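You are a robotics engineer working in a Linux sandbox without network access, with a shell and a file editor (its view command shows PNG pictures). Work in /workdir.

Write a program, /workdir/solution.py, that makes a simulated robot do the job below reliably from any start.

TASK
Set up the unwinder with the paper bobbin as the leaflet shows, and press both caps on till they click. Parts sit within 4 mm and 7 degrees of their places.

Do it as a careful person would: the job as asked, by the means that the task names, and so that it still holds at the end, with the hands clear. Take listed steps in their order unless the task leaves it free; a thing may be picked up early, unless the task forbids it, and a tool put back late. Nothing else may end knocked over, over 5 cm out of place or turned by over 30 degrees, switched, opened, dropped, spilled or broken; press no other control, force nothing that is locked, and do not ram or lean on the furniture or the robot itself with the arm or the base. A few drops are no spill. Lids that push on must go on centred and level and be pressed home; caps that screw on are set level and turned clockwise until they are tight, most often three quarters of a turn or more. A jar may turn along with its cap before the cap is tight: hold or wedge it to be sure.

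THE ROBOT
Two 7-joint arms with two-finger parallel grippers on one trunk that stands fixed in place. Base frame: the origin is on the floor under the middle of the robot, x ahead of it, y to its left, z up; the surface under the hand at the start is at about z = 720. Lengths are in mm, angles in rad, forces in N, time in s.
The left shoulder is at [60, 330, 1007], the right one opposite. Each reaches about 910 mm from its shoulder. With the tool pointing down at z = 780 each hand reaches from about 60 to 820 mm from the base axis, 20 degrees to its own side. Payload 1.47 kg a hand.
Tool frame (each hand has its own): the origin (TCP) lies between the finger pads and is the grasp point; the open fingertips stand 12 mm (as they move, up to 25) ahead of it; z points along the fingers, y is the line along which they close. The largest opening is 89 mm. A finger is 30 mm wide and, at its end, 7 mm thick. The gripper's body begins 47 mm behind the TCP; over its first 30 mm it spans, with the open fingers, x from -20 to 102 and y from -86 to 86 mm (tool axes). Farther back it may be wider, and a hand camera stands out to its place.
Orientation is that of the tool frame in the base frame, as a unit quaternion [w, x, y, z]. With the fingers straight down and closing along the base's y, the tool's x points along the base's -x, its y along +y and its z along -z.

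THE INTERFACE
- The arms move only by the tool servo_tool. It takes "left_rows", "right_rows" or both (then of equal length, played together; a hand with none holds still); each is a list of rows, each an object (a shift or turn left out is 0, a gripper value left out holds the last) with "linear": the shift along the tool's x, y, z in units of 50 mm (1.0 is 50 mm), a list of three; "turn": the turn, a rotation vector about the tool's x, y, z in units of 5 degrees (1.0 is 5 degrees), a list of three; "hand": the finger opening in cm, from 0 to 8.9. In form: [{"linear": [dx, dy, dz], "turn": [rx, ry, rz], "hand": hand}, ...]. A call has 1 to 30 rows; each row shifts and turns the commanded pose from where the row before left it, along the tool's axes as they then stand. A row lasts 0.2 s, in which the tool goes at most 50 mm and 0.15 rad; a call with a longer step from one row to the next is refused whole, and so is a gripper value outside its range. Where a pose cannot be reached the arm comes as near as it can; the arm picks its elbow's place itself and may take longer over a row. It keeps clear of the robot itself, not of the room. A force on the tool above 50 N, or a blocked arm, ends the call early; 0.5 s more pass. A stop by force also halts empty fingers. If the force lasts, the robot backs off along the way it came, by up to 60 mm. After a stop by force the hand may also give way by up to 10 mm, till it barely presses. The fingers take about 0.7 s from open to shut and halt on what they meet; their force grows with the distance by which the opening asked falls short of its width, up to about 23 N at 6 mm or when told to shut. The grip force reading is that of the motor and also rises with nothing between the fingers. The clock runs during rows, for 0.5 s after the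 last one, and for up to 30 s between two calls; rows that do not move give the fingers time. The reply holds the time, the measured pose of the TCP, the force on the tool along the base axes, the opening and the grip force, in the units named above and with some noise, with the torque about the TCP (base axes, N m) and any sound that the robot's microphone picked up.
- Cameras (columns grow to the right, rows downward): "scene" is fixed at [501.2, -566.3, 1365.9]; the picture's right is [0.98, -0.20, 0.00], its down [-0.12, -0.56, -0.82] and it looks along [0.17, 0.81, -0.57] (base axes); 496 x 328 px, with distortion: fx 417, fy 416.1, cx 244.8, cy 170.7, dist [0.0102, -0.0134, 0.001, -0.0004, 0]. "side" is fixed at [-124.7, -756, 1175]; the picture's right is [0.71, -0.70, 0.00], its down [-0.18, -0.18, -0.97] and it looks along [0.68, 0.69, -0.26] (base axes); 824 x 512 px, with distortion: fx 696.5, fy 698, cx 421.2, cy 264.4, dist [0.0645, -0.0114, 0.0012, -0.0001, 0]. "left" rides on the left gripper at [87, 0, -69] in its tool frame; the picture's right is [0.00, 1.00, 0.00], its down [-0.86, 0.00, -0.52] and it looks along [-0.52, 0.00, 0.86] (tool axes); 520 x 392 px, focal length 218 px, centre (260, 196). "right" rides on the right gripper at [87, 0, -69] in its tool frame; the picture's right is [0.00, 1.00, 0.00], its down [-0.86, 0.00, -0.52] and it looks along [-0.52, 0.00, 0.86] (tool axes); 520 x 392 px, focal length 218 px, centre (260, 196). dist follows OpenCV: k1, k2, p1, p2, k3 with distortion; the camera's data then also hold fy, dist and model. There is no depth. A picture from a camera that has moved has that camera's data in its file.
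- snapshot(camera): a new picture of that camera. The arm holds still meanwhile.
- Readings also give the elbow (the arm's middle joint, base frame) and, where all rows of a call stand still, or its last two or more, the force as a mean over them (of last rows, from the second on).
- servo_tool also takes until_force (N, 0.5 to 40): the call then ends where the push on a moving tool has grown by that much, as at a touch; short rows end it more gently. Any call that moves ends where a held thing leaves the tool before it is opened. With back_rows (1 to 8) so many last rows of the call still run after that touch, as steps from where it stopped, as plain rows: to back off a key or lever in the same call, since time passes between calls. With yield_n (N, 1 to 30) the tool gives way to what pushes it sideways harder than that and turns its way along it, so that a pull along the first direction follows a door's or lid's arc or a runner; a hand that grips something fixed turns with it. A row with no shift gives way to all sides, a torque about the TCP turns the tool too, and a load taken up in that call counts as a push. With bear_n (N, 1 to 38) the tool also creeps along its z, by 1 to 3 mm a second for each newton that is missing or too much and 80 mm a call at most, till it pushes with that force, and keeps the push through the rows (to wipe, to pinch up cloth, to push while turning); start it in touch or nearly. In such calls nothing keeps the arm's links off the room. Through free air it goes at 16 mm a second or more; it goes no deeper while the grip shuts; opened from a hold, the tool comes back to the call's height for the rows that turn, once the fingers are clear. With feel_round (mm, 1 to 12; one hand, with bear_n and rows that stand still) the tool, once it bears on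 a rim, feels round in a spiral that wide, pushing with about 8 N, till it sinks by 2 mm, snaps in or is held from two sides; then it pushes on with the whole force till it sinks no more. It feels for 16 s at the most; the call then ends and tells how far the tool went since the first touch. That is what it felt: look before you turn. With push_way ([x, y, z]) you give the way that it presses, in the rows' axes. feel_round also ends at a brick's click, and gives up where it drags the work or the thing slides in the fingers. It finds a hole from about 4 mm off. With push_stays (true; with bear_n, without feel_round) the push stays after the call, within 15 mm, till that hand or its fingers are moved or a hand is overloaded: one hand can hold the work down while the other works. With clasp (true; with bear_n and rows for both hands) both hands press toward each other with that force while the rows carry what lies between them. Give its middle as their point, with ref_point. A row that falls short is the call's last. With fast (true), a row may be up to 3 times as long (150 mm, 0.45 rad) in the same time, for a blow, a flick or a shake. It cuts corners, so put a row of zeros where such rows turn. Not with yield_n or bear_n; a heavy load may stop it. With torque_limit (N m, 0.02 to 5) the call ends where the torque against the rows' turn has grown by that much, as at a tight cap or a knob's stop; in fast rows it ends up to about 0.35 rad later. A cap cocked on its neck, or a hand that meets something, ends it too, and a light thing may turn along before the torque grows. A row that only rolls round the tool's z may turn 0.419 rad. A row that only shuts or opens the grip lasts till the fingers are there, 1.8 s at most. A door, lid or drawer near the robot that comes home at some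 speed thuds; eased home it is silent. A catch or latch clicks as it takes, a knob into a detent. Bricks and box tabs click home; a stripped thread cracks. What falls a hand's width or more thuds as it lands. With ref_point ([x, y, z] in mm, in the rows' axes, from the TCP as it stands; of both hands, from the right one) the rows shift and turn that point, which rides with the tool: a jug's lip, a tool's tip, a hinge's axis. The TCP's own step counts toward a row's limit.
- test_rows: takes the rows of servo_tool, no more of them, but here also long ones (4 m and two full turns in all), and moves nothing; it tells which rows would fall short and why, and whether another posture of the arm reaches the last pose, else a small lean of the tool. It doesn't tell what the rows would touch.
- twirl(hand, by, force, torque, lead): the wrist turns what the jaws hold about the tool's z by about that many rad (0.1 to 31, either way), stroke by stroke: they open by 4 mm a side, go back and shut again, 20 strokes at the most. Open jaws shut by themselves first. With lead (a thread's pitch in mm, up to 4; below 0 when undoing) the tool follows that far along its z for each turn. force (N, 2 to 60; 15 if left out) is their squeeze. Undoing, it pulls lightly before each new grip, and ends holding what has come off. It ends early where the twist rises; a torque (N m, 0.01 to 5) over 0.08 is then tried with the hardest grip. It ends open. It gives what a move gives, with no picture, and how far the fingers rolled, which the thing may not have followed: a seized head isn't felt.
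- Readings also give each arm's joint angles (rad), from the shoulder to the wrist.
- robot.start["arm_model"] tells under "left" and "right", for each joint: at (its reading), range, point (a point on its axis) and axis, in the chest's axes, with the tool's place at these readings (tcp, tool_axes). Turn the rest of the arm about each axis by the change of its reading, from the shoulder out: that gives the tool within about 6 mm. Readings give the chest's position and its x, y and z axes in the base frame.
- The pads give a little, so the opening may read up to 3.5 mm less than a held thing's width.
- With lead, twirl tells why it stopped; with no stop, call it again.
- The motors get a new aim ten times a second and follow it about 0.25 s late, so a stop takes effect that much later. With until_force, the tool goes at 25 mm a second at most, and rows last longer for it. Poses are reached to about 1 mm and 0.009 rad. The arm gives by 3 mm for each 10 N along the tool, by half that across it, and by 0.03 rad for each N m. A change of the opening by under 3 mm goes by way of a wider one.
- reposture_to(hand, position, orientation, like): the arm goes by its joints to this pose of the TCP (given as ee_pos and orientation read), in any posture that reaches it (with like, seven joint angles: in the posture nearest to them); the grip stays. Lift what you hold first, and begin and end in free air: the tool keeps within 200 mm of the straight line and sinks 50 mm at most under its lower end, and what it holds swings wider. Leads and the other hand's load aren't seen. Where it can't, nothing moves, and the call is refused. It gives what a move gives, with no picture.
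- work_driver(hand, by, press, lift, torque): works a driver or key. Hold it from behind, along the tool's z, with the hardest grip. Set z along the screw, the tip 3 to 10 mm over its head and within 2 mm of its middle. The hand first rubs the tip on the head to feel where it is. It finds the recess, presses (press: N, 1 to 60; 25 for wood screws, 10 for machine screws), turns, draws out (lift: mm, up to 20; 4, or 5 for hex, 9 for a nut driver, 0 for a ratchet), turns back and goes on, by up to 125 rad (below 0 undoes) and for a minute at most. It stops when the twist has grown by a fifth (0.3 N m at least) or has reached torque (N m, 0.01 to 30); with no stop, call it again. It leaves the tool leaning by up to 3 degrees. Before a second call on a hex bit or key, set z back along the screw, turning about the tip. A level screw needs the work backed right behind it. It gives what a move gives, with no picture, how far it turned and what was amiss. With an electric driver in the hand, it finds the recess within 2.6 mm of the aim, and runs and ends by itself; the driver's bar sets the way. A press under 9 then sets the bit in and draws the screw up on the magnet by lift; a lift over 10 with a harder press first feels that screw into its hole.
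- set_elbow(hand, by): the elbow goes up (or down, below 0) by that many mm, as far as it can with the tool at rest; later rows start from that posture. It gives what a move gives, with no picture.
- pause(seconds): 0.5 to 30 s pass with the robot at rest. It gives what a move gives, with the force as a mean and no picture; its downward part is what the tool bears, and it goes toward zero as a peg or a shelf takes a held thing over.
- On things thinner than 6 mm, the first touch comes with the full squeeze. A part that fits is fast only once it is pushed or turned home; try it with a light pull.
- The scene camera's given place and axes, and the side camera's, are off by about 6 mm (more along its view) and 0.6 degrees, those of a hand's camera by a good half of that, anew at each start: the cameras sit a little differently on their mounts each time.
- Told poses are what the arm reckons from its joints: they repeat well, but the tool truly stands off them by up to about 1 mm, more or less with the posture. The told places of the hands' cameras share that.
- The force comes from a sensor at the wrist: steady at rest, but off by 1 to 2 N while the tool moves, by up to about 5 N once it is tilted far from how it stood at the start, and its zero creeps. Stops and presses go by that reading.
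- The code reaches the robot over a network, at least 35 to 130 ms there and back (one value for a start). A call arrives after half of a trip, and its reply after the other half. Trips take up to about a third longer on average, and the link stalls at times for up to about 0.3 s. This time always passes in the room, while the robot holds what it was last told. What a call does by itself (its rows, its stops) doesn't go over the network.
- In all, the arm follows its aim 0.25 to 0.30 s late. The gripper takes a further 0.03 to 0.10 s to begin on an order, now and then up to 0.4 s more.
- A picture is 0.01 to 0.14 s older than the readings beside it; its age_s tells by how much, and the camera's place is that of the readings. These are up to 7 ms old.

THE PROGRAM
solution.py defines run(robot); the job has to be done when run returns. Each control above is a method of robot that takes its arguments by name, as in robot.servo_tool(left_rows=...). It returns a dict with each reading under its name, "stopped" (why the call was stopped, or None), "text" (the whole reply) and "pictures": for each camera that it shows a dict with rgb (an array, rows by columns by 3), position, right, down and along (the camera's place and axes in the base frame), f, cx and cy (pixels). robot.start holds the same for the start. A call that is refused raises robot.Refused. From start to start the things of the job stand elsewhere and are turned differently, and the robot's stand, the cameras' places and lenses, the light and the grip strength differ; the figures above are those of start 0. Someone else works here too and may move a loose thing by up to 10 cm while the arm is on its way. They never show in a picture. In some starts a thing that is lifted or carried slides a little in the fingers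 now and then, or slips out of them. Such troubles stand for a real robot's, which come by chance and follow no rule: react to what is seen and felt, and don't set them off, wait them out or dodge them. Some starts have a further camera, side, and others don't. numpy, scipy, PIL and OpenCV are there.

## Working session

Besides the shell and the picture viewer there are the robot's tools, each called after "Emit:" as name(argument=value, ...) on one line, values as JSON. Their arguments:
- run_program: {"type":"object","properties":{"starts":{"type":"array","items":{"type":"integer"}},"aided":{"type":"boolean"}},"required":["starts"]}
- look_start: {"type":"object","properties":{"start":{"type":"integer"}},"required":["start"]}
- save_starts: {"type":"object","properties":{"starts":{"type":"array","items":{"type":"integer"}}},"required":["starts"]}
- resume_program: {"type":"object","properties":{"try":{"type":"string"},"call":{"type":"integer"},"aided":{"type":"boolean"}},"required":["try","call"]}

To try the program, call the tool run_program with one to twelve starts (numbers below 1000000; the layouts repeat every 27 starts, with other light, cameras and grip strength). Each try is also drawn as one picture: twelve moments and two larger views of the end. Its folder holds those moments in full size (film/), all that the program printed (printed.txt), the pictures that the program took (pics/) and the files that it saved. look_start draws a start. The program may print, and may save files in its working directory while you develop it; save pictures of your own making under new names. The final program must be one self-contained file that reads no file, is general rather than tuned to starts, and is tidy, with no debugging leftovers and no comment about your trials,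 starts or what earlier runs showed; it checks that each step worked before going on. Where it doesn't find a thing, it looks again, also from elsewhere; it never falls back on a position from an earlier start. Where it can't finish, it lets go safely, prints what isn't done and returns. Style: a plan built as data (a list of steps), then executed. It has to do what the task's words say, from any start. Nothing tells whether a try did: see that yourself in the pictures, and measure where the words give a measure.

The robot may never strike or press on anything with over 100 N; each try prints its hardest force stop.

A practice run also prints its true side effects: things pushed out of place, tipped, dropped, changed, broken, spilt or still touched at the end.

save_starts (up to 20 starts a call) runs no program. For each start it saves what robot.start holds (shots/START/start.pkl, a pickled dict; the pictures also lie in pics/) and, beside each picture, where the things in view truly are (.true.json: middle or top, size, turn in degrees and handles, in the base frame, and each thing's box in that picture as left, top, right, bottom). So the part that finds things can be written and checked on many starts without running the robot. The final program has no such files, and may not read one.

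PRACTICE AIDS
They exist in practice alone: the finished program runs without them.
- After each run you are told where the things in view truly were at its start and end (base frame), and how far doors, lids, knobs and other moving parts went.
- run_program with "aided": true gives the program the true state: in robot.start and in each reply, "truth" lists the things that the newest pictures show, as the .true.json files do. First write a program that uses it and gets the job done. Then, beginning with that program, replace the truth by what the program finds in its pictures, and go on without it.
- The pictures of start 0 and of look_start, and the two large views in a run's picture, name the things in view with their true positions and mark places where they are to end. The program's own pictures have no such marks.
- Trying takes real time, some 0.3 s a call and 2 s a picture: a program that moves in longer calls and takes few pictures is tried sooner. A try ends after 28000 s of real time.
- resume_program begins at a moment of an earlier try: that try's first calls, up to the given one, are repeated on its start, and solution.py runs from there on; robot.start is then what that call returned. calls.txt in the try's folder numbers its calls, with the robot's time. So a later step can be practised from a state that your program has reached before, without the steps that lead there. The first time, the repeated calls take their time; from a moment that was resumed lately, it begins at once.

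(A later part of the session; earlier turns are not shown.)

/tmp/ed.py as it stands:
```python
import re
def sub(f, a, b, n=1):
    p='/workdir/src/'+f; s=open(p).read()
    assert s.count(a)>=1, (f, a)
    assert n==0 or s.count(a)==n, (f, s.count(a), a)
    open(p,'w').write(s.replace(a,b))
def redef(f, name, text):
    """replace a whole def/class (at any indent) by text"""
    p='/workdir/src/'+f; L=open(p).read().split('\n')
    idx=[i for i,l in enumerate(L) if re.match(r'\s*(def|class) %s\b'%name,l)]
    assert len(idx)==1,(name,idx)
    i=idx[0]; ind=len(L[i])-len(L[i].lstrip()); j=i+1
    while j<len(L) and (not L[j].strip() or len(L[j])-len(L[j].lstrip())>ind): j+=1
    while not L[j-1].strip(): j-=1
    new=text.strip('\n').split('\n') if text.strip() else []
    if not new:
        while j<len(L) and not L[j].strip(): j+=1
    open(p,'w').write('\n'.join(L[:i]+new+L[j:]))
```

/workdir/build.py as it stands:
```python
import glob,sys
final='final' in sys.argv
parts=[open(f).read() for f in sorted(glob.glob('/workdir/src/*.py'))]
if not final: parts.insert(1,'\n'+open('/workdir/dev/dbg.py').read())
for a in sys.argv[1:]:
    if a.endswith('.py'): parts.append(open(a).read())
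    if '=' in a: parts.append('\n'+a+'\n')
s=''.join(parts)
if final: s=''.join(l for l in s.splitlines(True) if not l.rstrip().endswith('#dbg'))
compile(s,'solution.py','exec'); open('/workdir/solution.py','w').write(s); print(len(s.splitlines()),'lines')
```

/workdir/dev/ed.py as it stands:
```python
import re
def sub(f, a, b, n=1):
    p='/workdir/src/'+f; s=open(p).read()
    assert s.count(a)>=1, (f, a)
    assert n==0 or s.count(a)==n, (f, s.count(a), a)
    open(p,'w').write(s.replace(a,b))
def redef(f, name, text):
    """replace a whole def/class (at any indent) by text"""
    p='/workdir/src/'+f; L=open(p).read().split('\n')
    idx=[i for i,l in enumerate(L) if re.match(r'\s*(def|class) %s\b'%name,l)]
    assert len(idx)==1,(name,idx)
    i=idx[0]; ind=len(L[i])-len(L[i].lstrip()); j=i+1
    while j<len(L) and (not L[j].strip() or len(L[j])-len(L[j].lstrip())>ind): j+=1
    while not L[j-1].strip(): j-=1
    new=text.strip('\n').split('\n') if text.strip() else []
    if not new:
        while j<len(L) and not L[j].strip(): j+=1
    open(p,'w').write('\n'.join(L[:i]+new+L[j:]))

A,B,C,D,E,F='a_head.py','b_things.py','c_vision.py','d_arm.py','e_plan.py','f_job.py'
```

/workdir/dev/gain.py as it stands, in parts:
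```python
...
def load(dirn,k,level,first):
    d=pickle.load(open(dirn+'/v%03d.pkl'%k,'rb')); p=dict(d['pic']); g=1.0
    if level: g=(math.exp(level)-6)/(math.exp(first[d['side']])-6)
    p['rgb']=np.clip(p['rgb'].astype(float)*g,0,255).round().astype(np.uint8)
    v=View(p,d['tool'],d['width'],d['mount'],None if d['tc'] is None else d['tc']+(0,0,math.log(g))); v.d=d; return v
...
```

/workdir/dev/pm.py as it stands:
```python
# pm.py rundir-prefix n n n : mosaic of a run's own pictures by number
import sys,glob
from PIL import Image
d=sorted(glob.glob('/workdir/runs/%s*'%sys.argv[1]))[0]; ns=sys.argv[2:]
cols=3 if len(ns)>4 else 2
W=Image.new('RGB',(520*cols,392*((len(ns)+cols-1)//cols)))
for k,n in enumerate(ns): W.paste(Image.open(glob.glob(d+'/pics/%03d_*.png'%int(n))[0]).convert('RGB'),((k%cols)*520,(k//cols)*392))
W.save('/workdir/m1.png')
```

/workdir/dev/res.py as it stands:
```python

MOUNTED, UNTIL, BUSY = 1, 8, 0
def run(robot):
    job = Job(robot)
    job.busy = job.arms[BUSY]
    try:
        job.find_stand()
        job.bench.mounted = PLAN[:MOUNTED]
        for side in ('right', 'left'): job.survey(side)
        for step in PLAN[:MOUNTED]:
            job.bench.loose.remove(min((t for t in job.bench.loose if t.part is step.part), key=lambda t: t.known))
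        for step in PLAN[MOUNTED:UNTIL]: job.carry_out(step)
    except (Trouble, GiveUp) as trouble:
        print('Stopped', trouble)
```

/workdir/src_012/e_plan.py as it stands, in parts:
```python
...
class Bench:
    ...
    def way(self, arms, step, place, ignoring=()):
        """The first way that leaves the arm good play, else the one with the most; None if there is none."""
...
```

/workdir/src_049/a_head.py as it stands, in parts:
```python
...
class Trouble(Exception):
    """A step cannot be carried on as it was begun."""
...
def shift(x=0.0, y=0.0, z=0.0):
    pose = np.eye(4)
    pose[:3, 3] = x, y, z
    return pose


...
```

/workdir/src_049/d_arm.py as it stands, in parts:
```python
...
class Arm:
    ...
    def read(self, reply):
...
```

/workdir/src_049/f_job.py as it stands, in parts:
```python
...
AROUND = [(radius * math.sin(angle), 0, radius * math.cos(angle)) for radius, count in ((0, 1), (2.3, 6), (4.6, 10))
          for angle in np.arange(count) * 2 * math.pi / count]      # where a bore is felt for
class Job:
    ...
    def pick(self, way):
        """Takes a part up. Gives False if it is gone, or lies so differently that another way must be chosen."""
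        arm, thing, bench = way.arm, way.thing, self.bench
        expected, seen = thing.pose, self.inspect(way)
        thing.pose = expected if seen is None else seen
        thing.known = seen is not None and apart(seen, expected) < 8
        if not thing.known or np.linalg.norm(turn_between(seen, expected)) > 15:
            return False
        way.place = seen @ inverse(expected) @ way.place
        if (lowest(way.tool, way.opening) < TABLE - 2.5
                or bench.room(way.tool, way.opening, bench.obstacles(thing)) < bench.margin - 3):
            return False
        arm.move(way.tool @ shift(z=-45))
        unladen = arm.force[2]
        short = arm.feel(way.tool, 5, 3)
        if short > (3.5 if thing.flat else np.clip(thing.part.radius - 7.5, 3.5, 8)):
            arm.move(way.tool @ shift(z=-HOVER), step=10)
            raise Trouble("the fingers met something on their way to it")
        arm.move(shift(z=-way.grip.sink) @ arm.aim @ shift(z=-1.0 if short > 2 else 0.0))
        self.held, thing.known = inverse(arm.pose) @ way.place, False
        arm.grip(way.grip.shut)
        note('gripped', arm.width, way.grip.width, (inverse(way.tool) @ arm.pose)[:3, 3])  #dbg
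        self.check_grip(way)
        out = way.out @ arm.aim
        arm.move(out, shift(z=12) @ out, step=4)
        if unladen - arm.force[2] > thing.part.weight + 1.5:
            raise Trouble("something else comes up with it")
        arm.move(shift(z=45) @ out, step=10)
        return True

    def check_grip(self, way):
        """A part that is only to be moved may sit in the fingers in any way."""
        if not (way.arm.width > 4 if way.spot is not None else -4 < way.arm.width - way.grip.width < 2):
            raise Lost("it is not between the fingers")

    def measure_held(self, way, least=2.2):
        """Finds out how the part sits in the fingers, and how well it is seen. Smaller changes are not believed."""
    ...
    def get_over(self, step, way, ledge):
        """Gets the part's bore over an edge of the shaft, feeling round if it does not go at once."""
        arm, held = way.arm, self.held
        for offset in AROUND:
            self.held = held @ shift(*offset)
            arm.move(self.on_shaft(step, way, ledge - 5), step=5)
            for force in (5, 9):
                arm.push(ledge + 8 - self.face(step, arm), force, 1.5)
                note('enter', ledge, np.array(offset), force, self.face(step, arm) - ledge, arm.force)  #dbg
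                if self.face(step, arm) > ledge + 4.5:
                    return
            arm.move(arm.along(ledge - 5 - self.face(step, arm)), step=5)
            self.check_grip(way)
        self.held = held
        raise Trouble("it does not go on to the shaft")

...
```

```bash
cd /workdir && python3 - <<'E'
import glob,json,os
for r in ('049_start304','049_start306','047_start292','049_start297'):
    calls=[l.split() for l in open(f'runs/{r}/calls.txt')]
    snaps=[c for c in calls if c[-1]=='snapshot']
    pics=[p for p in sorted(glob.glob(f'runs/{r}/pics/*.png')) if not os.path.basename(p).startswith('000')]
    print(r,len(snaps),len(pics))
    out=[]
    for c,p in zip(snaps,pics):
        j=json.load(open(p[:-4]+'.json')); pos=j.get('position')
        out.append('%s/%s%s(%d,%d,%d)'%(c[0],os.path.basename(p)[:3],os.path.basename(p)[4],*pos))
    print(' '.join(out[11:]))
E
```

```text
049_start304 64 64
39/048l(716,237,960) 41/050l(691,311,942) 48/059l(709,312,919) 52/064l(739,11,956) 66/082l(711,105,1016) 70/087l(774,204,1003) 72/089l(747,279,998) 79/098l(777,282,980) 83/103l(732,11,988) 87/108l(646,12,1052) 91/112l(645,137,1063) 95/117l(645,78,1079) 98/121l(704,5,1038) 102/125l(570,5,1002) 106/130l(704,183,1032) 110/135l(598,-129,973) 114/140l(687,-65,995) 116/142l(663,13,987) 123/150l(704,13,975) 127/154l(733,12,972) 136/165l(706,95,1027) 142/172r(606,-256,891) 144/174r(612,-167,896) 151/182r(611,-166,872) 153/184r(672,-95,899) 176/210r(647,-34,953) 180/214r(779,-198,990) 182/216r(756,-115,983) 189/224r(786,-121,965) 191/226r(736,-7,967) 198/234r(710,50,1021) 205/242r(664,-111,915) 211/248l(770,273,1002) 213/250l(743,349,999) 220/258l(771,352,981) 224/262l(732,11,973) 231/270l(706,27,1028) 238/278l(663,-116,917) 244/284r(642,-348,887) 246/286r(646,-267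,897) 253/294r(644,-265,871) 255/296r(672,-91,902) 265/306r(646,-84,957) 271/313l(609,124,884) 273/315l(605,216,897) 280/322l(605,215,872) 284/327l(576,-98,861) 294/337l(549,-32,916) 300/344r(570,-331,883) 302/346r(577,-250,898) 309/353r(585,-250,872) 313/358r(575,-87,863) 323/368r(551,-84,917)
049_start306 64 64
38/046l(680,160,969) 40/048l(662,230,946) 47/057l(689,242,928) 51/062l(738,-41,957) 68/084l(709,52,1018) 72/089l(781,166,1005) 74/091l(756,234,999) 81/100l(783,246,980) 85/105l(731,-40,974) 94/116l(705,44,1028) 100/123r(606,-403,890) 102/125r(607,-312,896) 109/134r(606,-312,872) 111/136r(670,-145,899) 120/147r(645,-83,953) 124/151r(764,-312,992) 126/154r(740,-233,983) 133/162r(768,-234,965) 135/164r(733,-56,968) 142/172r(708,0,1022) 149/180r(661,-162,915) 155/187l(753,230,1005) 157/189l(728,298,999) 164/197l(755,310,981) 168/201l(731,-39,974) 175/209l(706,-24,1028) 182/217l(663,-169,916) 188/224r(658,-484,886) 190/226r(658,-403,897) 200/237r(662,-306,957) 204/241r(663,-429,918) 208/245r(552,-306,927) 212/250r(662,-184,918) 216/254r(644,-212,1079) 219/257r(672,-247,954) 223/262r(672,-369,916) 227/266r(561,-247,925) 231/270r(671,-123,917) 235/275r(691,-422,888) 237/277r(686,-340,897) 244/284r(687,-341,877) 246/286r(668,-139,907) 266/308r(640,-134,962) 272/314l(578,97,940) 274/316l(642,127,898) 281/324l(642,127,872) 285/328l(574,-150,862) 294/338l(548,-82,916) 300/344r(601,-482,882) 302/346r(599,-400,897) 309/354r(593,-399,873) 313/358r(574,-136,863) 321/366r(548,-131,917)
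047_start292 76 76
39/048l(713,288,958) 41/050l(689,363,941) 48/059l(706,363,920) 52/064l(739,109,956) 65/080l(711,202,1018) 69/085l(768,246,1002) 71/087l(741,325,999) 78/096l(770,324,981) 82/101l(732,111,974) 91/112l(706,192,1029) 97/119r(671,-182,874) 99/121r(670,-95,890) 106/130r(668,-89,865) 108/132r(664,-3,886) 117/143r(628,53,936) 121/147r(779,-71,993) 123/150r(759,5,980) 130/158r(799,7,967) 132/160r(710,92,970) 139/168r(676,149,1020) 146/176r(663,-12,915) 152/183l(772,316,1002) 154/185l(744,396,999) 161/193l(773,394,981) 165/197l(732,109,991) 169/202l(645,56,1054) 173/206l(645,181,1065) 177/210l(644,176,1081) 180/214l(707,104,1041) 184/218l(707,-43,995) 188/222l(574,104,1005) 192/227l(707,-107,931) 196/232l(645,176,1081) 201/237r(645,-92,1080) 204/240r(596,42,969) 206/242r(581,111,953) 217/254r(698,-174,1050) 221/259r(646,56,1053) 225/263r(645,180,1064) 229/267r(645,-62,1080) 232/270r(692,-157,1043) 236/275r(692,-305,996) 240/279r(559,-156,1006) 244/283r(693,-8,996) 248/288r(718,-235,995) 250/290r(690,-157,991) 257/297r(720,-157,973) 261/302r(707,110,977) 268/309r(672,126,1026) 275/317r(662,-17,917) 279/321r(699,-250,885) 281/323r(704,-169,899) 288/330r(715,-168,875) 290/332r(655,10,899) 311/355r(618,16,946) 317/361l(589,189,884) 319/363l(591,281,896) 326/370l(592,281,872) 330/375l(562,0,854) 341/386l(527,66,903) 347/393r(665,-252,882) 349/395r(663,-170,897) 356/402r(664,-170,872) 360/406r(577,12,863) 368/415r(550,19,917)
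049_start297 61 61
38/046l(709,334,962) 40/048l(693,420,945) 47/057l(718,406,927) 51/062l(741,58,955) 64/078l(713,151,1016) 68/083l(777,257,998) 70/085l(752,347,999) 77/094l(777,333,980) 81/099l(733,58,972) 91/111l(706,141,1028) 95/116l(646,125,1079) 98/119l(688,28,1005) 100/121l(748,22,977) 108/131l(683,286,933) 117/141l(653,285,1020) 121/145l(653,114,1015) 125/150l(523,286,985) 129/154l(652,429,974) 135/161r(607,-183,890) 137/163r(601,-93,897) 144/171r(601,-94,871) 146/173r(659,-46,891) 156/185r(625,14,940) 162/191l(718,360,977) 164/193l(690,285,971) 171/201l(708,284,949) 175/205l(737,42,966) 244/280l(712,99,1027) 251/287l(665,-63,913) 255/292l(809,319,997) 257/294l(786,409,999) 264/301l(811,394,980) 268/306l(734,59,972) 275/313l(708,75,1027) 282/321l(663,-69,916) 288/327r(680,-250,887) 290/329r(675,-169,897) 297/336r(672,-169,872) 299/339r(669,-42,901) 308/348r(643,-37,956) 314/354l(581,284,888) 316/357l(597,373,897) 323/364l(597,373,872) 327/368l(576,-51,860) 336/378l(550,16,916) 342/384r(614,-263,883) 344/386r(610,-182,897) 351/394r(608,-181,872) 355/398r(574,-38,864) 363/406r(549,-32,917)
```

```bash
cd /workdir && python3 dev/pm.py 049_start306 224 226 237 245 254 257 && cp m1.png m2.png && python3 dev/pm.py 049_start297 191 193 201 205 280 287; sed -n 188,201p runs/049_start306/calls.txt
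```

```text
188 328.2 s snapshot
189 330.0 s servo_tool
190 330.1 s snapshot
191 331.9 s servo_tool
192 335.9 s servo_tool
193 337.1 s servo_tool
194 338.3 s servo_tool
195 340.7 s servo_tool
196 343.9 s servo_tool
197 346.3 s servo_tool
198 348.7 s reposture_to
199 350.5 s servo_tool
200 350.6 s snapshot
201 352.4 s servo_tool
```

View /workdir/m2.png

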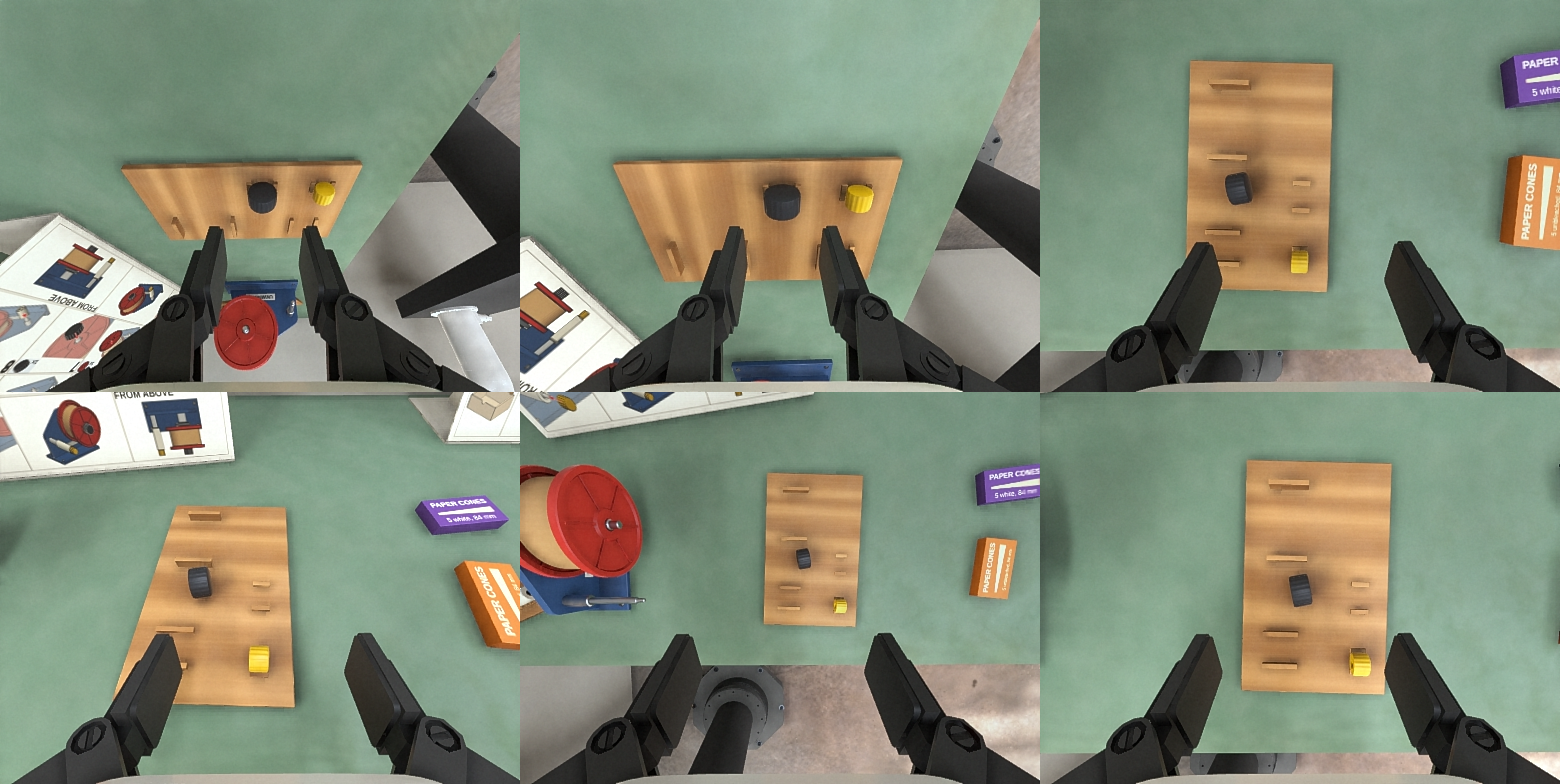

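View /workdir/m1.png

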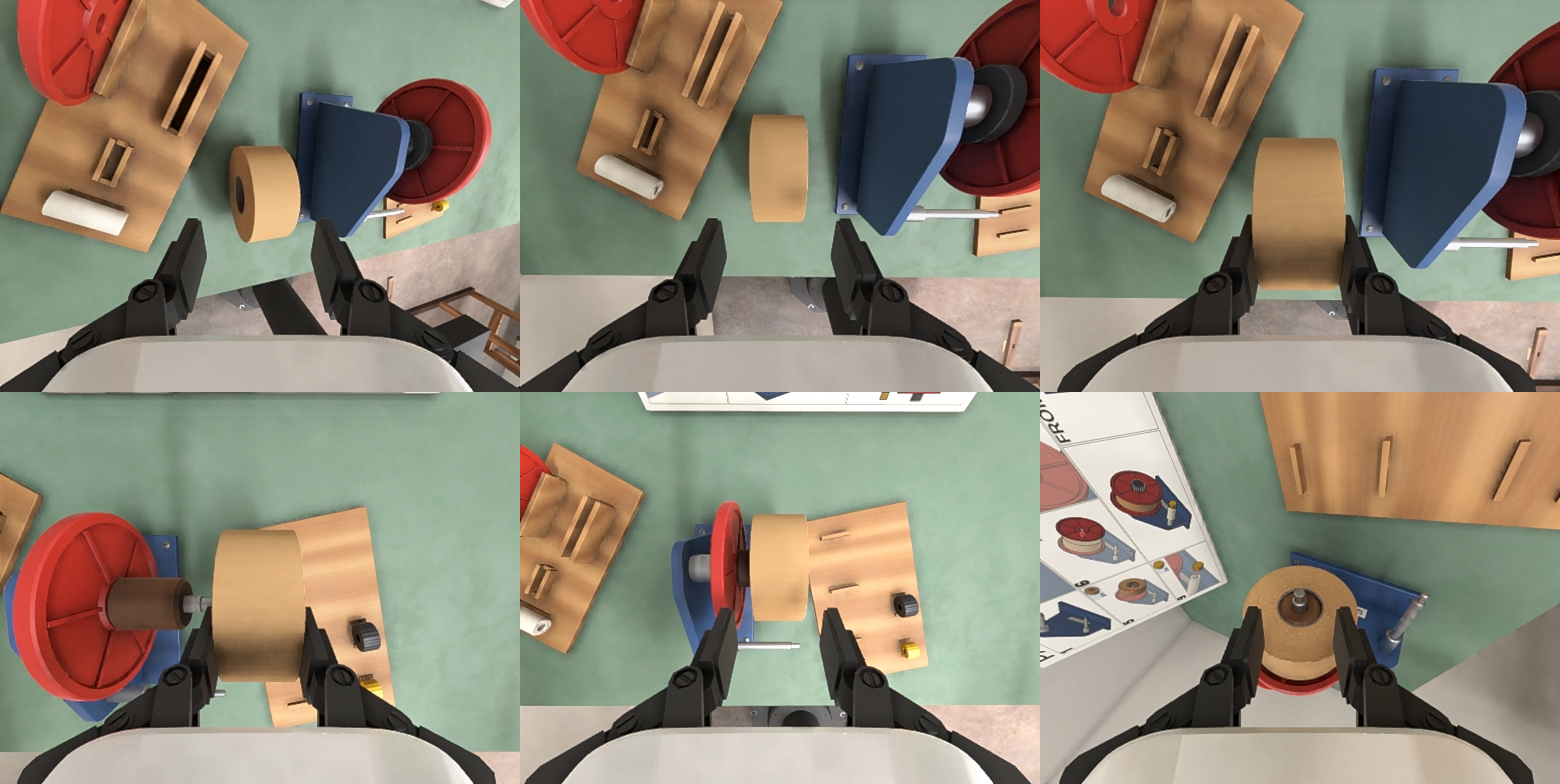

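```bash
cd /workdir && cat dev/dbg.py | head -70; cat dev/until.py; cat dev/lg
```

```text
import pickle, time
np.set_printoptions(precision=1, suppress=True, linewidth=200)
_LOG = {'n': 0, 'f': None, 't': 0, 'truth': None}
def note(*a):
    if _LOG['f'] is None: _LOG['f'] = open('log.txt', 'w')
    print('%6.1f' % _LOG['t'], *[round(float(x), 2) if isinstance(x, (float, np.floating)) else x for x in a], file=_LOG['f'], flush=True)
def log_reply(arm, reply):
    _LOG['t'] = reply['time_s']
    extra = [l for l in reply['text'].split('\n') if not l.startswith(('left', 'right', 'chest', 'time_s', 'stops so far', 'stopped', 'truth'))]
    note('   .', arm.side[0], arm.pose[:3, 3], 'F', arm.force, 'w', arm.width, 'j', arm.joints, ('FELT ' + reply['stopped'][-42:] if 'as was asked' in reply['stopped'] else reply['stopped']) if reply['stopped'] else '', ' | '.join(extra)[:200])
def log_view(arm, reply):
    _LOG['n'] += 1
    p = reply['pictures'][arm.side]
    _LOG['truth'] = reply.get('truth')
    pickle.dump({'pic': {k: p[k] for k in ('rgb', 'f', 'cx', 'cy')}, 'tool': arm.pose, 'width': arm.width, 'mount': arm.mount, 'stand': arm.stand,
                 'side': arm.side, 'truth': reply.get('truth'), 'tc': arm.table_colour}, open('v%03d.pkl' % _LOG['n'], 'wb'))
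    note('   view', _LOG['n'])
def true_place(part, near):
    t = _LOG['truth'] or []
    t = t['things'] if isinstance(t, dict) else t
    c = [np.array(x['centre']) for x in t if x['name'] == part.name]
    return min(c, key=lambda p: np.linalg.norm(p - near)) if c else np.full(3, np.nan)
def true_miss(part, pose):
    return carry(inverse(pose), true_place(part, pose[:3, 3]))
def true_tilt(part, pose):
    t = _LOG['truth'] or []
    t = t['things'] if isinstance(t, dict) else t
    c = [x for x in t if x['name'] == part.name]
    return min(c, key=lambda x: np.linalg.norm(np.array(x['centre']) - pose[:3, 3]))['tilt'] if c else None
ROLL, AT_SHAFT = 0, 0.5
DROP = {}   # step index -> chance of a forced drop (practice only)
def maybe_drop(job, way, corners, goal):
    import random
    arm = way.arm
    rng = _LOG.setdefault('rng', random.Random(int(abs(arm.robot.start['left_ee_pos'][0] * 1000)) + len(DROP)))
    k = len(job.bench.mounted)
    if way.spot is not None or k in _LOG.setdefault('dropped', []): return
    _LOG['dropped'].append(k)
    if rng.random() >= DROP.get(k, 0): return
    path = arm.line([*corners, goal], 25)[:27]
    n = rng.randrange(len(path))
    part = way.thing.part
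    if rng.random() < AT_SHAFT:
        arm.move(*corners, shift(z=min(15, corners[-1][2, 3] - goal[2, 3])) @ goal, step=25)
        path = [shift(rng.uniform(-12, 12), rng.uniform(-6, 0), 0) @ arm.aim] * 3; n = 0
    elif part.radius < 30 and rng.random() < ROLL:
        for _ in range(30):
            x, y, yaw = rng.uniform(-90, 90), rng.uniform(-170, -140), rng.uniform(-80, 80)
            at = arm.stand @ standing(x, y, part.radius + 16, yaw) @ turn(y=-way.roll * way.grip.on_faces)
            way_ = at[:3, 0] * (1, 1, 0); way_ = way_ / np.linalg.norm(way_) * np.sign(way_[1])
            tool = at @ inverse(job.held); end = shift(*way_ * 36) @ tool
            obs = job.bench.obstacles()
            if abs(yaw) > 40 and handy(tool) and arm.linkage.play(tool, end) > 0.4 and lowest(tool, 50) > TABLE + 8 and min(job.bench.room(p, way.grip.width + 10, obs) for p in (tool, end)) > 8:
                arm.move(*job.bench.route(arm, part, job.held, arm.aim, tool), tool, step=25)
                path = arm.line([end], 12); n = 0
                break
    poses = [arm.aim] + path[:n + 3]
    rows = [{"linear": ((inverse(a) @ b)[:3, 3] / 50).tolist(), "turn": (turn_between(a, b) / 5).tolist()} for a, b in zip(poses, poses[1:])]
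    rows[n]['hand'] = (way.grip.width + 10) / 10
    note('DROP', way.thing.part.name, n, len(path))
    arm.read(arm.robot.servo_tool(**{f"{arm.side}_rows": rows})); arm.aim = arm.pose
    raise Lost('dropped on purpose')

UNTIL = 5
def _run(self):
    self.find_stand()
    for side in ("right", "left"): self.survey(side)
    for step in PLAN[:UNTIL]: self.carry_out(step)
Job.run = _run
#!/bin/bash
# lg run [from to]: summary, or all lines in a time span
f=$(ls -d /workdir/runs/$1* | head -1)/log.txt
if [ -z "$2" ]; then grep -v '   view' $f | awk '!/^ *[0-9.]+    \. / || /sound|click|heard|passed its limit|left the tool|short/' | sed 's/ j \[[^]]*\]//; s/array//g' | cut -c1-${W:-200}
else awk -v a=$2 -v b=$3 '$1>=a && $1<=b' $f | sed 's/ j \[[^]]*\]//; s/array//g; s/stopped in row/row/; s/: the force on the tool changed by as much.*line, a/ FELT/' | cut -c1-${W:-170}; fi
```

```bash
cd /workdir && python3 build.py dev/res.py "MOUNTED,UNTIL,BUSY=3,4,1"; sed -n 175,244p runs/049_start297/calls.txt | awk '{printf "%s ", $2}'
```

```text
1936 lines
327.0 330.1 332.3 334.3 335.3 336.5 337.7 339.9 341.9 342.9 344.1 345.2 347.4 349.4 350.4 351.5 352.7 355.0 357.2 358.4 359.6 361.9 363.9 364.9 366.1 367.2 369.4 371.4 372.4 373.6 374.7 376.8 378.8 379.8 381.0 382.2 384.3 386.4 387.6 388.8 390.8 393.1 394.3 395.5 397.9 399.9 401.1 402.4 404.7 406.7 407.6 408.9 410.1 412.2 414.2 415.2 416.4 417.6 419.9 422.0 423.0 424.2 425.4 427.9 429.5 432.1 433.1 434.3 436.5 436.5 
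```

Emit:
resume_program(try="runs/049_start297", call=156, aided=true)

```text
start 297: the program ran to its end; ended at 657 s after 208 calls; force stops 0; side effects: none; picture: runs/050_start297/film.png
truly, at the start (base frame, mm): brake disc middle [686.0, 424.0, 752.0], turned 151.0 degrees; side flange middle [786.0, 409.0, 787.0], turned 151.0 degrees; wooden hub middle [584.0, -6.0, 746.0], turned -107.0 degrees; paper bobbin middle [712.0, 15.0, 777.0], turned -107.0 degrees; side flange middle [752.0, 347.0, 787.0], turned 151.0 degrees; guide roller middle [638.0, 451.0, 740.0], turned 151.0 degrees; axle cap middle [654.0, -75.0, 742.0], turned 93.0 degrees; pin cap middle [590.0, -87.0, 738.0], turned -36.0 degrees; bobbin cradle middle [665.0, -26.0, 730.0], turned -78.0 degrees
truly, at the end (base frame, mm): brake disc middle [705.0, 151.0, 825.0], turned 0.0 degrees; side flange middle [786.0, 409.0, 787.0], turned -135.0 degrees; wooden hub middle [705.0, 115.0, 824.0], turned 0.0 degrees; paper bobbin middle [705.0, 116.0, 823.0], turned 0.0 degrees; side flange middle [705.0, 142.0, 824.0], turned 0.0 degrees; guide roller middle [638.0, 450.0, 740.0], turned -30.0 degrees; axle cap middle [654.0, -75.0, 742.0], turned 89.0 degrees; pin cap middle [590.0, -87.0, 739.0], turned -38.0 degrees; bobbin cradle middle [664.0, -26.0, 730.0], turned -78.0 degrees; leaflet middle [1009.0, 64.0, 853.0], turned -90.0 degrees; flange rack middle [725.0, 402.0, 739.0], turned -119.0 degrees; orange packet middle [655.0, -450.0, 728.0], turned -6.0 degrees
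truly, parts that move: brown mailer left inner wall turns from 90 (shut) to 0 (open) degrees: 0 at the start, 0 to 0 on the way, 0 at the end; brown mailer left wall top turns from 90 (shut) to 0 (open) degrees: 0 at the start, 0 to 0 on the way, 0 at the end; brown mailer left outer wall turns from 90 (shut) to 0 (open) degrees: -0 at the start, -0 to -0 on the way, -0 at the end; brown mailer left back ear turns from 90 (shut) to 0 (open) degrees: 0 at the start, 0 to 0 on the way, 0 at the end; brown mailer left front ear turns from 90 (shut) to 0 (open) degrees: -0 at the start, -0 to -0 on the way, -0 at the end
```

```bash
cd /workdir && W=190 dev/lg 050 | head -70
```

```text
 315.2 stand left [705.8 155.9 720.2  -0.1] [ 0.1  4.  -8. ] 0.72
 331.4 stand right [704.8 156.7 720.6  -0. ] [ 5.4  0.5 -0.9] 0.71
 338.2   cand pin cap [589.6 -86.  738.3   9.8] 0.83
 338.2   cand axle cap [654.  -73.9 742.8  14.9] 0.78
 338.2   cand wooden hub [658.3 -80.6 745.7  11.4] 0.22
 347.6   cand guide roller [639.  450.4 739.9 -28.9] 0.89
 347.6   cand side flange [787.2 408.4 787.7 -28.8] 0.69
 347.6   cand guide roller [652.  474.  739.9 -28.8] 0.28
 347.6   cand guide roller [917.7 200.6 739.9   0.4] 0.23
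 379.4 examine paper bobbin 4 [674.6 -76.6 770.1  11.7  -0. ] 0.1 true [ 52.1 358.4  -0.1] 90 
 388.8   cand paper bobbin (([714.5, -63.2, 779.5,  15.9,  10.2]), 0.15) (([618. , -88.3, 774.1,  12. ,   0. ]), 0.11) (([678.9,   4.8, 781.9,  11.6,  25. ]), 0.1)
 398.2   cand paper bobbin (([610. , -80.1, 774.2, -78. ,  -0. ]), 0.29) (([558.1, -89.1, 774.1, -87.1,  -0. ]), 0.16) (([716.9, -90. , 776. ,  11.8,  23.9]), 0.16)
 423.9 examine paper bobbin 4 [596.4 -69.7 777.9   9.8   0. ] 0.08 true [116.  340.   -7.9] 90 
 453.3 examine paper bobbin 4 [730.1 -66.  770.1  11.7   0. ] 0.08 true [ -4.3 359.4  -0.1] 90 
 468.7   cand paper bobbin (([653.6, 283.1, 774.1,   1.9,   0. ]), 0.57) (([599.6, -22.8, 779.2,  83.5,  25.7]), 0.3) (([741.7,   2.3, 779.4, -77.9,  18.4]), 0.21)
 496.1 examine paper bobbin 4 [653.5 285.1 770.1   0.3   0. ] 0.86 true [-0.5 -0.1 -0.1] 90 
 509.9 hover paper bobbin left [  0.1 -15.    0.3] 25 [653.5 285.1 770.2   0.4   0. ] [ 0.  -0.1  0.1] [0. 0. 0.] 0.86 true [-0.5 -0.1 -0.2] [0 0 0] [ 0.   0.  46.4] 25
 518.6 gripped 43.9 44 [ 0.3  0.  -0.3]
 522.1 in hand [-0.2  0.4  0.5] [ 0.4  0.  -0.4] 0.9 true [-1.   0.2 -0. ]
 522.1 route 139.95 129.82
 531.2 in hand [-0.2  0.4  0.4] [ 0.2  0.  -0.3] 0.72 true [-1.2  0.9 -0.1]
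 536.4 enter -63.0 [0. 0. 0.] 5 -0.82 [ 0.3 -1.8 -2.4]
 538.4 enter -63.0 [0. 0. 0.] 9 -0.63 [-0.2 -2.4 -3. ]
 543.0 enter -63.0 [0.  0.  2.3] 5 -0.64 [ 0.  -1.7 -3.2]
 546.0 enter -63.0 [0.  0.  2.3] 9 -0.58 [-0.1 -2.1 -3.3]
 550.7 enter -63.0 [2.  0.  1.2] 5 -0.82 [-0.1 -2.3 -2.5]
 553.8 enter -63.0 [2.  0.  1.2] 9 -0.66 [ 0.  -3.8 -3. ]
 558.6 enter -63.0 [ 2.   0.  -1.1] 5 -0.76 [ 0.  -1.5 -2.7]
 560.7 enter -63.0 [ 2.   0.  -1.1] 9 -0.77 [ 0.1 -2.2 -2.7]
 565.3 enter -63.0 [ 0.   0.  -2.3] 5 -0.74 [-0.3 -1.8 -2.4]
 568.2 enter -63.0 [ 0.   0.  -2.3] 9 -0.49 [ 0.2 -3.1 -3.4]
 572.8 enter -63.0 [-2.   0.  -1.2] 5 -0.53 [-0.3 -2.6 -2.7]
 575.7 enter -63.0 [-2.   0.  -1.2] 9 -0.82 [-0.5 -3.  -3.8]
 580.3 enter -63.0 [-2.   0.   1.2] 5 -0.79 [ 0.2 -1.5 -2.6]
 583.3 enter -63.0 [-2.   0.   1.2] 9 -0.77 [ 0.2 -3.1 -3.2]
 588.0 enter -63.0 [0.  0.  4.6] 5 -0.76 [ 0.  -1.8 -3. ]
 591.0 enter -63.0 [0.  0.  4.6] 9 -0.44 [ 0.3 -2.4 -3.4]
 595.3 enter -63.0 [2.7 0.  3.7] 5 -0.53 [ 0.2 -2.2 -3.2]
 598.4 enter -63.0 [2.7 0.  3.7] 9 -0.7 [-0.4 -2.8 -3.1]
 603.0 enter -63.0 [4.4 0.  1.4] 5 -0.67 [ 0.  -1.9 -2.6]
 606.0 enter -63.0 [4.4 0.  1.4] 9 -0.93 [-0.1 -2.1 -3.5]
 610.5 enter -63.0 [ 4.4  0.  -1.4] 5 -0.69 [ 0.3 -1.8 -2.4]
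 613.5 enter -63.0 [ 4.4  0.  -1.4] 9 -0.57 [ 0.2 -2.1 -3.5]
 618.0 enter -63.0 [ 2.7  0.  -3.7] 5 -0.5 [ 0.3 -2.2 -2.3]
 621.0 enter -63.0 [ 2.7  0.  -3.7] 9 -0.84 [ 0.2 -2.7 -3.4]
 625.6 enter -63.0 [ 0.   0.  -4.6] 5 -0.73 [ 0.1 -2.4 -2.8]
 628.6 enter -63.0 [ 0.   0.  -4.6] 9 -0.58 [ 0.3 -3.1 -2. ]
 633.4 enter -63.0 [-2.7  0.  -3.7] 5 3.69 [ 0.1 -0.5 -2.6]
 634.8 enter -63.0 [-2.7  0.  -3.7] 9 7.99 [ 0.2 -0.6 -2.6]
 637.4 slide paper bobbin 6 -0.51 [ 0.1 -0.8 -3. ]
 641.8 seated paper bobbin [ -0.5 -17.6  -0.8] [ 0.1 -0.   0.3] 0.81
 654.8 push [-0.6  0.4 -0.6]
 657.0 seated paper bobbin [-1.1 -1.3 -1. ] [-1.3  0.   0.2] 0.49
```

```bash
cd /workdir && awk '$1>=520 && $1<=548' runs/050_start297/log.txt | cut -c1-200; awk '$1>=628 && $1<=642' runs/050_start297/log.txt | cut -c1-200; python3 - <<'E'
import pickle,glob
for f in sorted(glob.glob('/workdir/runs/050_start297/v*.pkl'))[-4:]:
    v=pickle.load(open(f,'rb')); t=v['truth']; t=t['things'] if isinstance(t,dict) else t
    print(f[-8:], v['tool'][:3,3].round(1), [(x['name'],x['centre'],x.get('tilt')) for x in t if x['name'] in('paper bobbin','wooden hub')])
E
```

```text
 520.3    . l [641.2 284.8 827. ] F [ 0.2 -0.6 -2.5] w 43.9 j [ 0.1  0.4 -0.1  2.  -0.   0.4  0.1]  
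 522.1    . l [641.1 284.8 860.4] F [ 0.2 -0.5 -2.8] w 43.9 j [ 0.1  0.3 -0.1  2.  -0.   0.5  0.1]  
 522.1    view 33
 522.1 in hand [-0.2  0.4  0.5] [ 0.4  0.  -0.4] 0.9 true [-1.   0.2 -0. ]
 522.1 route 139.95 129.82
 528.6    . l [685.4  42.  882.1] F [ 0.  -0.7 -2.8] w 43.9 j [ 0.5  0.6 -0.   1.6 -0.3  0.6  0.7]  
 530.0    . l [685.2  42.3 867.5] F [ 0.1 -0.6 -2.7] w 43.9 j [ 0.5  0.6 -0.   1.6 -0.3  0.5  0.7]  
 531.2    . l [685.3  42.3 867.9] F [ 0.  -0.8 -2.6] w 43.9 j [ 0.5  0.6 -0.   1.6 -0.3  0.5  0.7]  
 531.2    view 34
 531.2 in hand [-0.2  0.4  0.4] [ 0.2  0.  -0.3] 0.72 true [-1.2  0.9 -0.1]
 534.0    . l [686.   66.5 867.4] F [ 0.  -0.8 -2.9] w 43.9 j [ 0.5  0.6 -0.   1.7 -0.3  0.5  0.7]  
 536.4    . l [685.   70.6 867.7] F [ 0.3 -1.8 -2.4] w 43.9 j [ 0.4  0.6 -0.   1.7 -0.3  0.5  0.7] FELT e row's line, as far along as the tool got 
 536.4 enter -63.0 [0. 0. 0.] 5 -0.82 [ 0.3 -1.8 -2.4]
 538.4    . l [684.3  71.4 868.8] F [-0.2 -2.4 -3. ] w 43.9 j [ 0.4  0.6 -0.   1.7 -0.3  0.5  0.7] FELT e row's line, as far along as the tool got 
 538.4 enter -63.0 [0. 0. 0.] 9 -0.63 [-0.2 -2.4 -3. ]
 539.6    . l [684.2  67.3 868. ] F [ 0.  -0.5 -2.9] w 43.9 j [ 0.4  0.6 -0.   1.7 -0.3  0.5  0.7]  
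 540.8    . l [686.6  66.3 865.1] F [ 0.2 -0.6 -2.8] w 43.9 j [ 0.5  0.6 -0.   1.7 -0.3  0.5  0.7]  
 543.0    . l [686.3  70.8 865.5] F [ 0.  -1.7 -3.2] w 43.9 j [ 0.4  0.6 -0.   1.7 -0.3  0.5  0.7] FELT e row's line, as far along as the tool got 
 543.0 enter -63.0 [0.  0.  2.3] 5 -0.64 [ 0.  -1.7 -3.2]
 545.0    . l [685.8  71.2 865.9] F [ 1.9 -9.3 -4.1] w 43.9 j [ 0.4  0.6 -0.   1.7 -0.3  0.5  0.7]  
 546.0    . l [686.3  70.8 865.5] F [-0.1 -2.1 -3.3] w 43.9 j [ 0.5  0.6 -0.   1.7 -0.3  0.5  0.7]  
 546.0 enter -63.0 [0.  0.  2.3] 9 -0.58 [-0.1 -2.1 -3.3]
 547.2    . l [686.6  66.6 865. ] F [ 0.  -0.8 -2.8] w 43.9 j [ 0.5  0.6 -0.   1.7 -0.3  0.5  0.7]  
 628.6    . l [683.9  71.1 872.9] F [ 0.3 -3.1 -2. ] w 43.9 j [ 0.4  0.6 -0.   1.7 -0.3  0.5  0.7]  
 628.6 enter -63.0 [ 0.   0.  -4.6] 9 -0.58 [ 0.3 -3.1 -2. ]
 629.8    . l [684.   67.5 872.5] F [ 0.  -0.8 -3.1] w 43.9 j [ 0.5  0.6 -0.   1.7 -0.3  0.5  0.7]  
 631.0    . l [687.7  66.6 871.1] F [-0.2 -0.9 -3.1] w 43.9 j [ 0.5  0.6 -0.1  1.7 -0.3  0.5  0.7]  
 633.4    . l [687.3  74.6 873.6] F [ 0.1 -0.5 -2.6] w 43.9 j [ 0.5  0.6 -0.   1.7 -0.3  0.5  0.7] FELT e row's line, as far along as the tool got 
 633.4 enter -63.0 [-2.7  0.  -3.7] 5 3.69 [ 0.1 -0.5 -2.6]
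 634.8    . l [687.2  78.9 873.8] F [ 0.2 -0.6 -2.6] w 43.9 j [ 0.4  0.5 -0.   1.7 -0.3  0.5  0.7]  
 634.8 enter -63.0 [-2.7  0.  -3.7] 9 7.99 [ 0.2 -0.6 -2.6]
 637.4    . l [687.3  98.4 874.2] F [ 0.1 -0.8 -3. ] w 43.9 j [ 0.4  0.5 -0.   1.8 -0.3  0.5  0.6]  
 637.4 slide paper bobbin 6 -0.51 [ 0.1 -0.8 -3. ]
 638.4    . l [687.3  98.1 874.5] F [ 0.  -1.  -0.9] w 50.8 j [ 0.4  0.5 -0.   1.8 -0.3  0.5  0.6]  
 639.6    . l [687.3  98.2 874.2] F [ 0.2 -0.8 -0.7] w 50.8 j [ 0.4  0.5 -0.   1.8 -0.3  0.5  0.6]  
 641.8    . l [661.8  97.7 928.6] F [ 0.1 -0.7 -0.7] w 50.8 j [ 0.4  0.4 -0.   1.8 -0.3  0.6  0.6]  
 641.8    view 35
 641.8 seated paper bobbin [ -0.5 -17.6  -0.8] [ 0.1 -0.   0.3] 0.81
v033.pkl [641.1 284.8 860.4] [('wooden hub', [705.0, 115.0, 824.0], 90), ('paper bobbin', [652.0, 285.0, 815.0], 90)]
v034.pkl [685.3  42.3 867.9] [('wooden hub', [705.0, 115.0, 824.0], 90), ('paper bobbin', [704.0, 43.0, 825.0], 90)]
v035.pkl [661.8  97.7 928.6] [('wooden hub', [705.0, 111.0, 824.0], 90), ('paper bobbin', [705.0, 99.0, 823.0], 90)]
v036.pkl [679.4  43.6 883. ] [('wooden hub', [705.0, 115.0, 824.0], 90), ('paper bobbin', [705.0, 116.0, 823.0], 90)]
```

```bash
cd /workdir && python3 - <<'E'
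exec(open('/workdir/dev/ed.py').read())
sub(F,'''        """Gets the part's bore over an edge of the shaft, feeling round if it does not go at once."""
        arm, held = way.arm, self.held
        for offset in AROUND:
            self.held = held @ shift(*offset)
''','''        """Gets the part's bore over an edge of the shaft. If it does not go at once, looks again and feels round."""
        arm, misses = way.arm, 0
        for _ in AROUND:
            held = self.held
            self.held = held @ shift(*AROUND[misses])
''')
sub(F,"np.array(offset), force","np.array(AROUND[misses]), force")
sub(F,'''            self.check_grip(way)
        self.held = held
        raise Trouble("it does not go on to the shaft")
''','''            self.held = held
            self.measure_held(way)
            misses = misses + 1 if self.held is held else 0
        raise Trouble("it does not go on to the shaft")
''')
E
sed 's/^        for step in PLAN\[MOUNTED:UNTIL\]: job.carry_out(step)/        for t in job.bench.loose:\n            if t.part is BOBBIN: t.pose, t.known = standing(653.5, 285.1, 770.1, 0.3), True\n        for step in PLAN[MOUNTED:UNTIL]: job.carry_out(step)/' dev/res.py > dev/res2.py; python3 build.py dev/res2.py "MOUNTED,UNTIL,BUSY=3,4,1"
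```

```text
1940 lines
```

Emit:
resume_program(try="runs/049_start297", call=156, aided=true)

```text
start 297: the program ran to its end; ended at 407 s after 67 calls; force stops 0; side effects: none; picture: runs/051_start297/film.png
truly, at the start (base frame, mm): brake disc middle [686.0, 424.0, 752.0], turned 151.0 degrees; side flange middle [786.0, 409.0, 787.0], turned 151.0 degrees; wooden hub middle [584.0, -6.0, 746.0], turned -107.0 degrees; paper bobbin middle [712.0, 15.0, 777.0], turned -107.0 degrees; side flange middle [752.0, 347.0, 787.0], turned 151.0 degrees; guide roller middle [638.0, 451.0, 740.0], turned 151.0 degrees; axle cap middle [654.0, -75.0, 742.0], turned 93.0 degrees; pin cap middle [590.0, -87.0, 738.0], turned -36.0 degrees; bobbin cradle middle [665.0, -26.0, 730.0], turned -78.0 degrees
truly, at the end (base frame, mm): side flange middle [786.0, 409.0, 787.0], turned -135.0 degrees; wooden hub middle [705.0, 115.0, 824.0], turned 0.0 degrees; paper bobbin middle [705.0, 116.0, 823.0], turned 0.0 degrees; side flange middle [705.0, 142.0, 825.0], turned 0.0 degrees; guide roller middle [638.0, 450.0, 740.0], turned -30.0 degrees; axle cap middle [654.0, -75.0, 742.0], turned 89.0 degrees; pin cap middle [590.0, -87.0, 739.0], turned -38.0 degrees; bobbin cradle middle [664.0, -26.0, 730.0], turned -78.0 degrees; leaflet middle [1009.0, 64.0, 853.0], turned -90.0 degrees; flange rack middle [725.0, 402.0, 739.0], turned -119.0 degrees; orange packet middle [655.0, -450.0, 728.0], turned -6.0 degrees
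```

```bash
cd /workdir && W=190 dev/lg 051 | tail -n +9 | head -50
```

```text
 349.1   cand guide roller [916.  204.9 739.9   0.3] 0.25
 349.1   cand guide roller [915.8 241.3 739.9   0.4] 0.24
 349.1   cand guide roller [916.  159.1 739.9   0.2] 0.2
 357.3 hover paper bobbin left [  0.1 -15.    0.3] 25 [653.1 285.  770.2   0.3   0. ] [-0.4 -0.1  0.1] [0. 0. 0.] 0.83 true [-0.1  0.  -0.2] [0 0 0] [ 0.   0.  46.4] 25
 366.1 gripped 43.9 44 [ 0.5 -0.  -0. ]
 369.6 in hand [ 0.3  0.  -0.1] [-0.1  0.  -0.2] 0.91 true [-0.3  0.  -0.1]
 369.6 route 140.02 130.11
 378.7 in hand [-3.8 -0.1 -5.5] [-0.2 -0.  -0.2] 0.65 true [-4.2  0.7 -5.7]
 384.2 enter -63.0 [0. 0. 0.] 5 7.58 [-0.2 -0.8 -2.8]
 386.8 slide paper bobbin 6 -0.02 [-0.1 -1.  -2.6]
 391.1 seated paper bobbin [ -0.3 -18.9  -0.6] [-0.4 -0.  -0.2] 0.82
 404.8 push [-0.6  0.1  0.4]
 407.0 seated paper bobbin [-0.8 -1.1 -0.7] [-0.9 -0.   0.2] 0.55
```

```bash
cd /workdir && cp -r src src_052 && python3 build.py final && python3 dev/lint.py; cp solution.py dev/final_052.txt
```

```text
1835 lines
```

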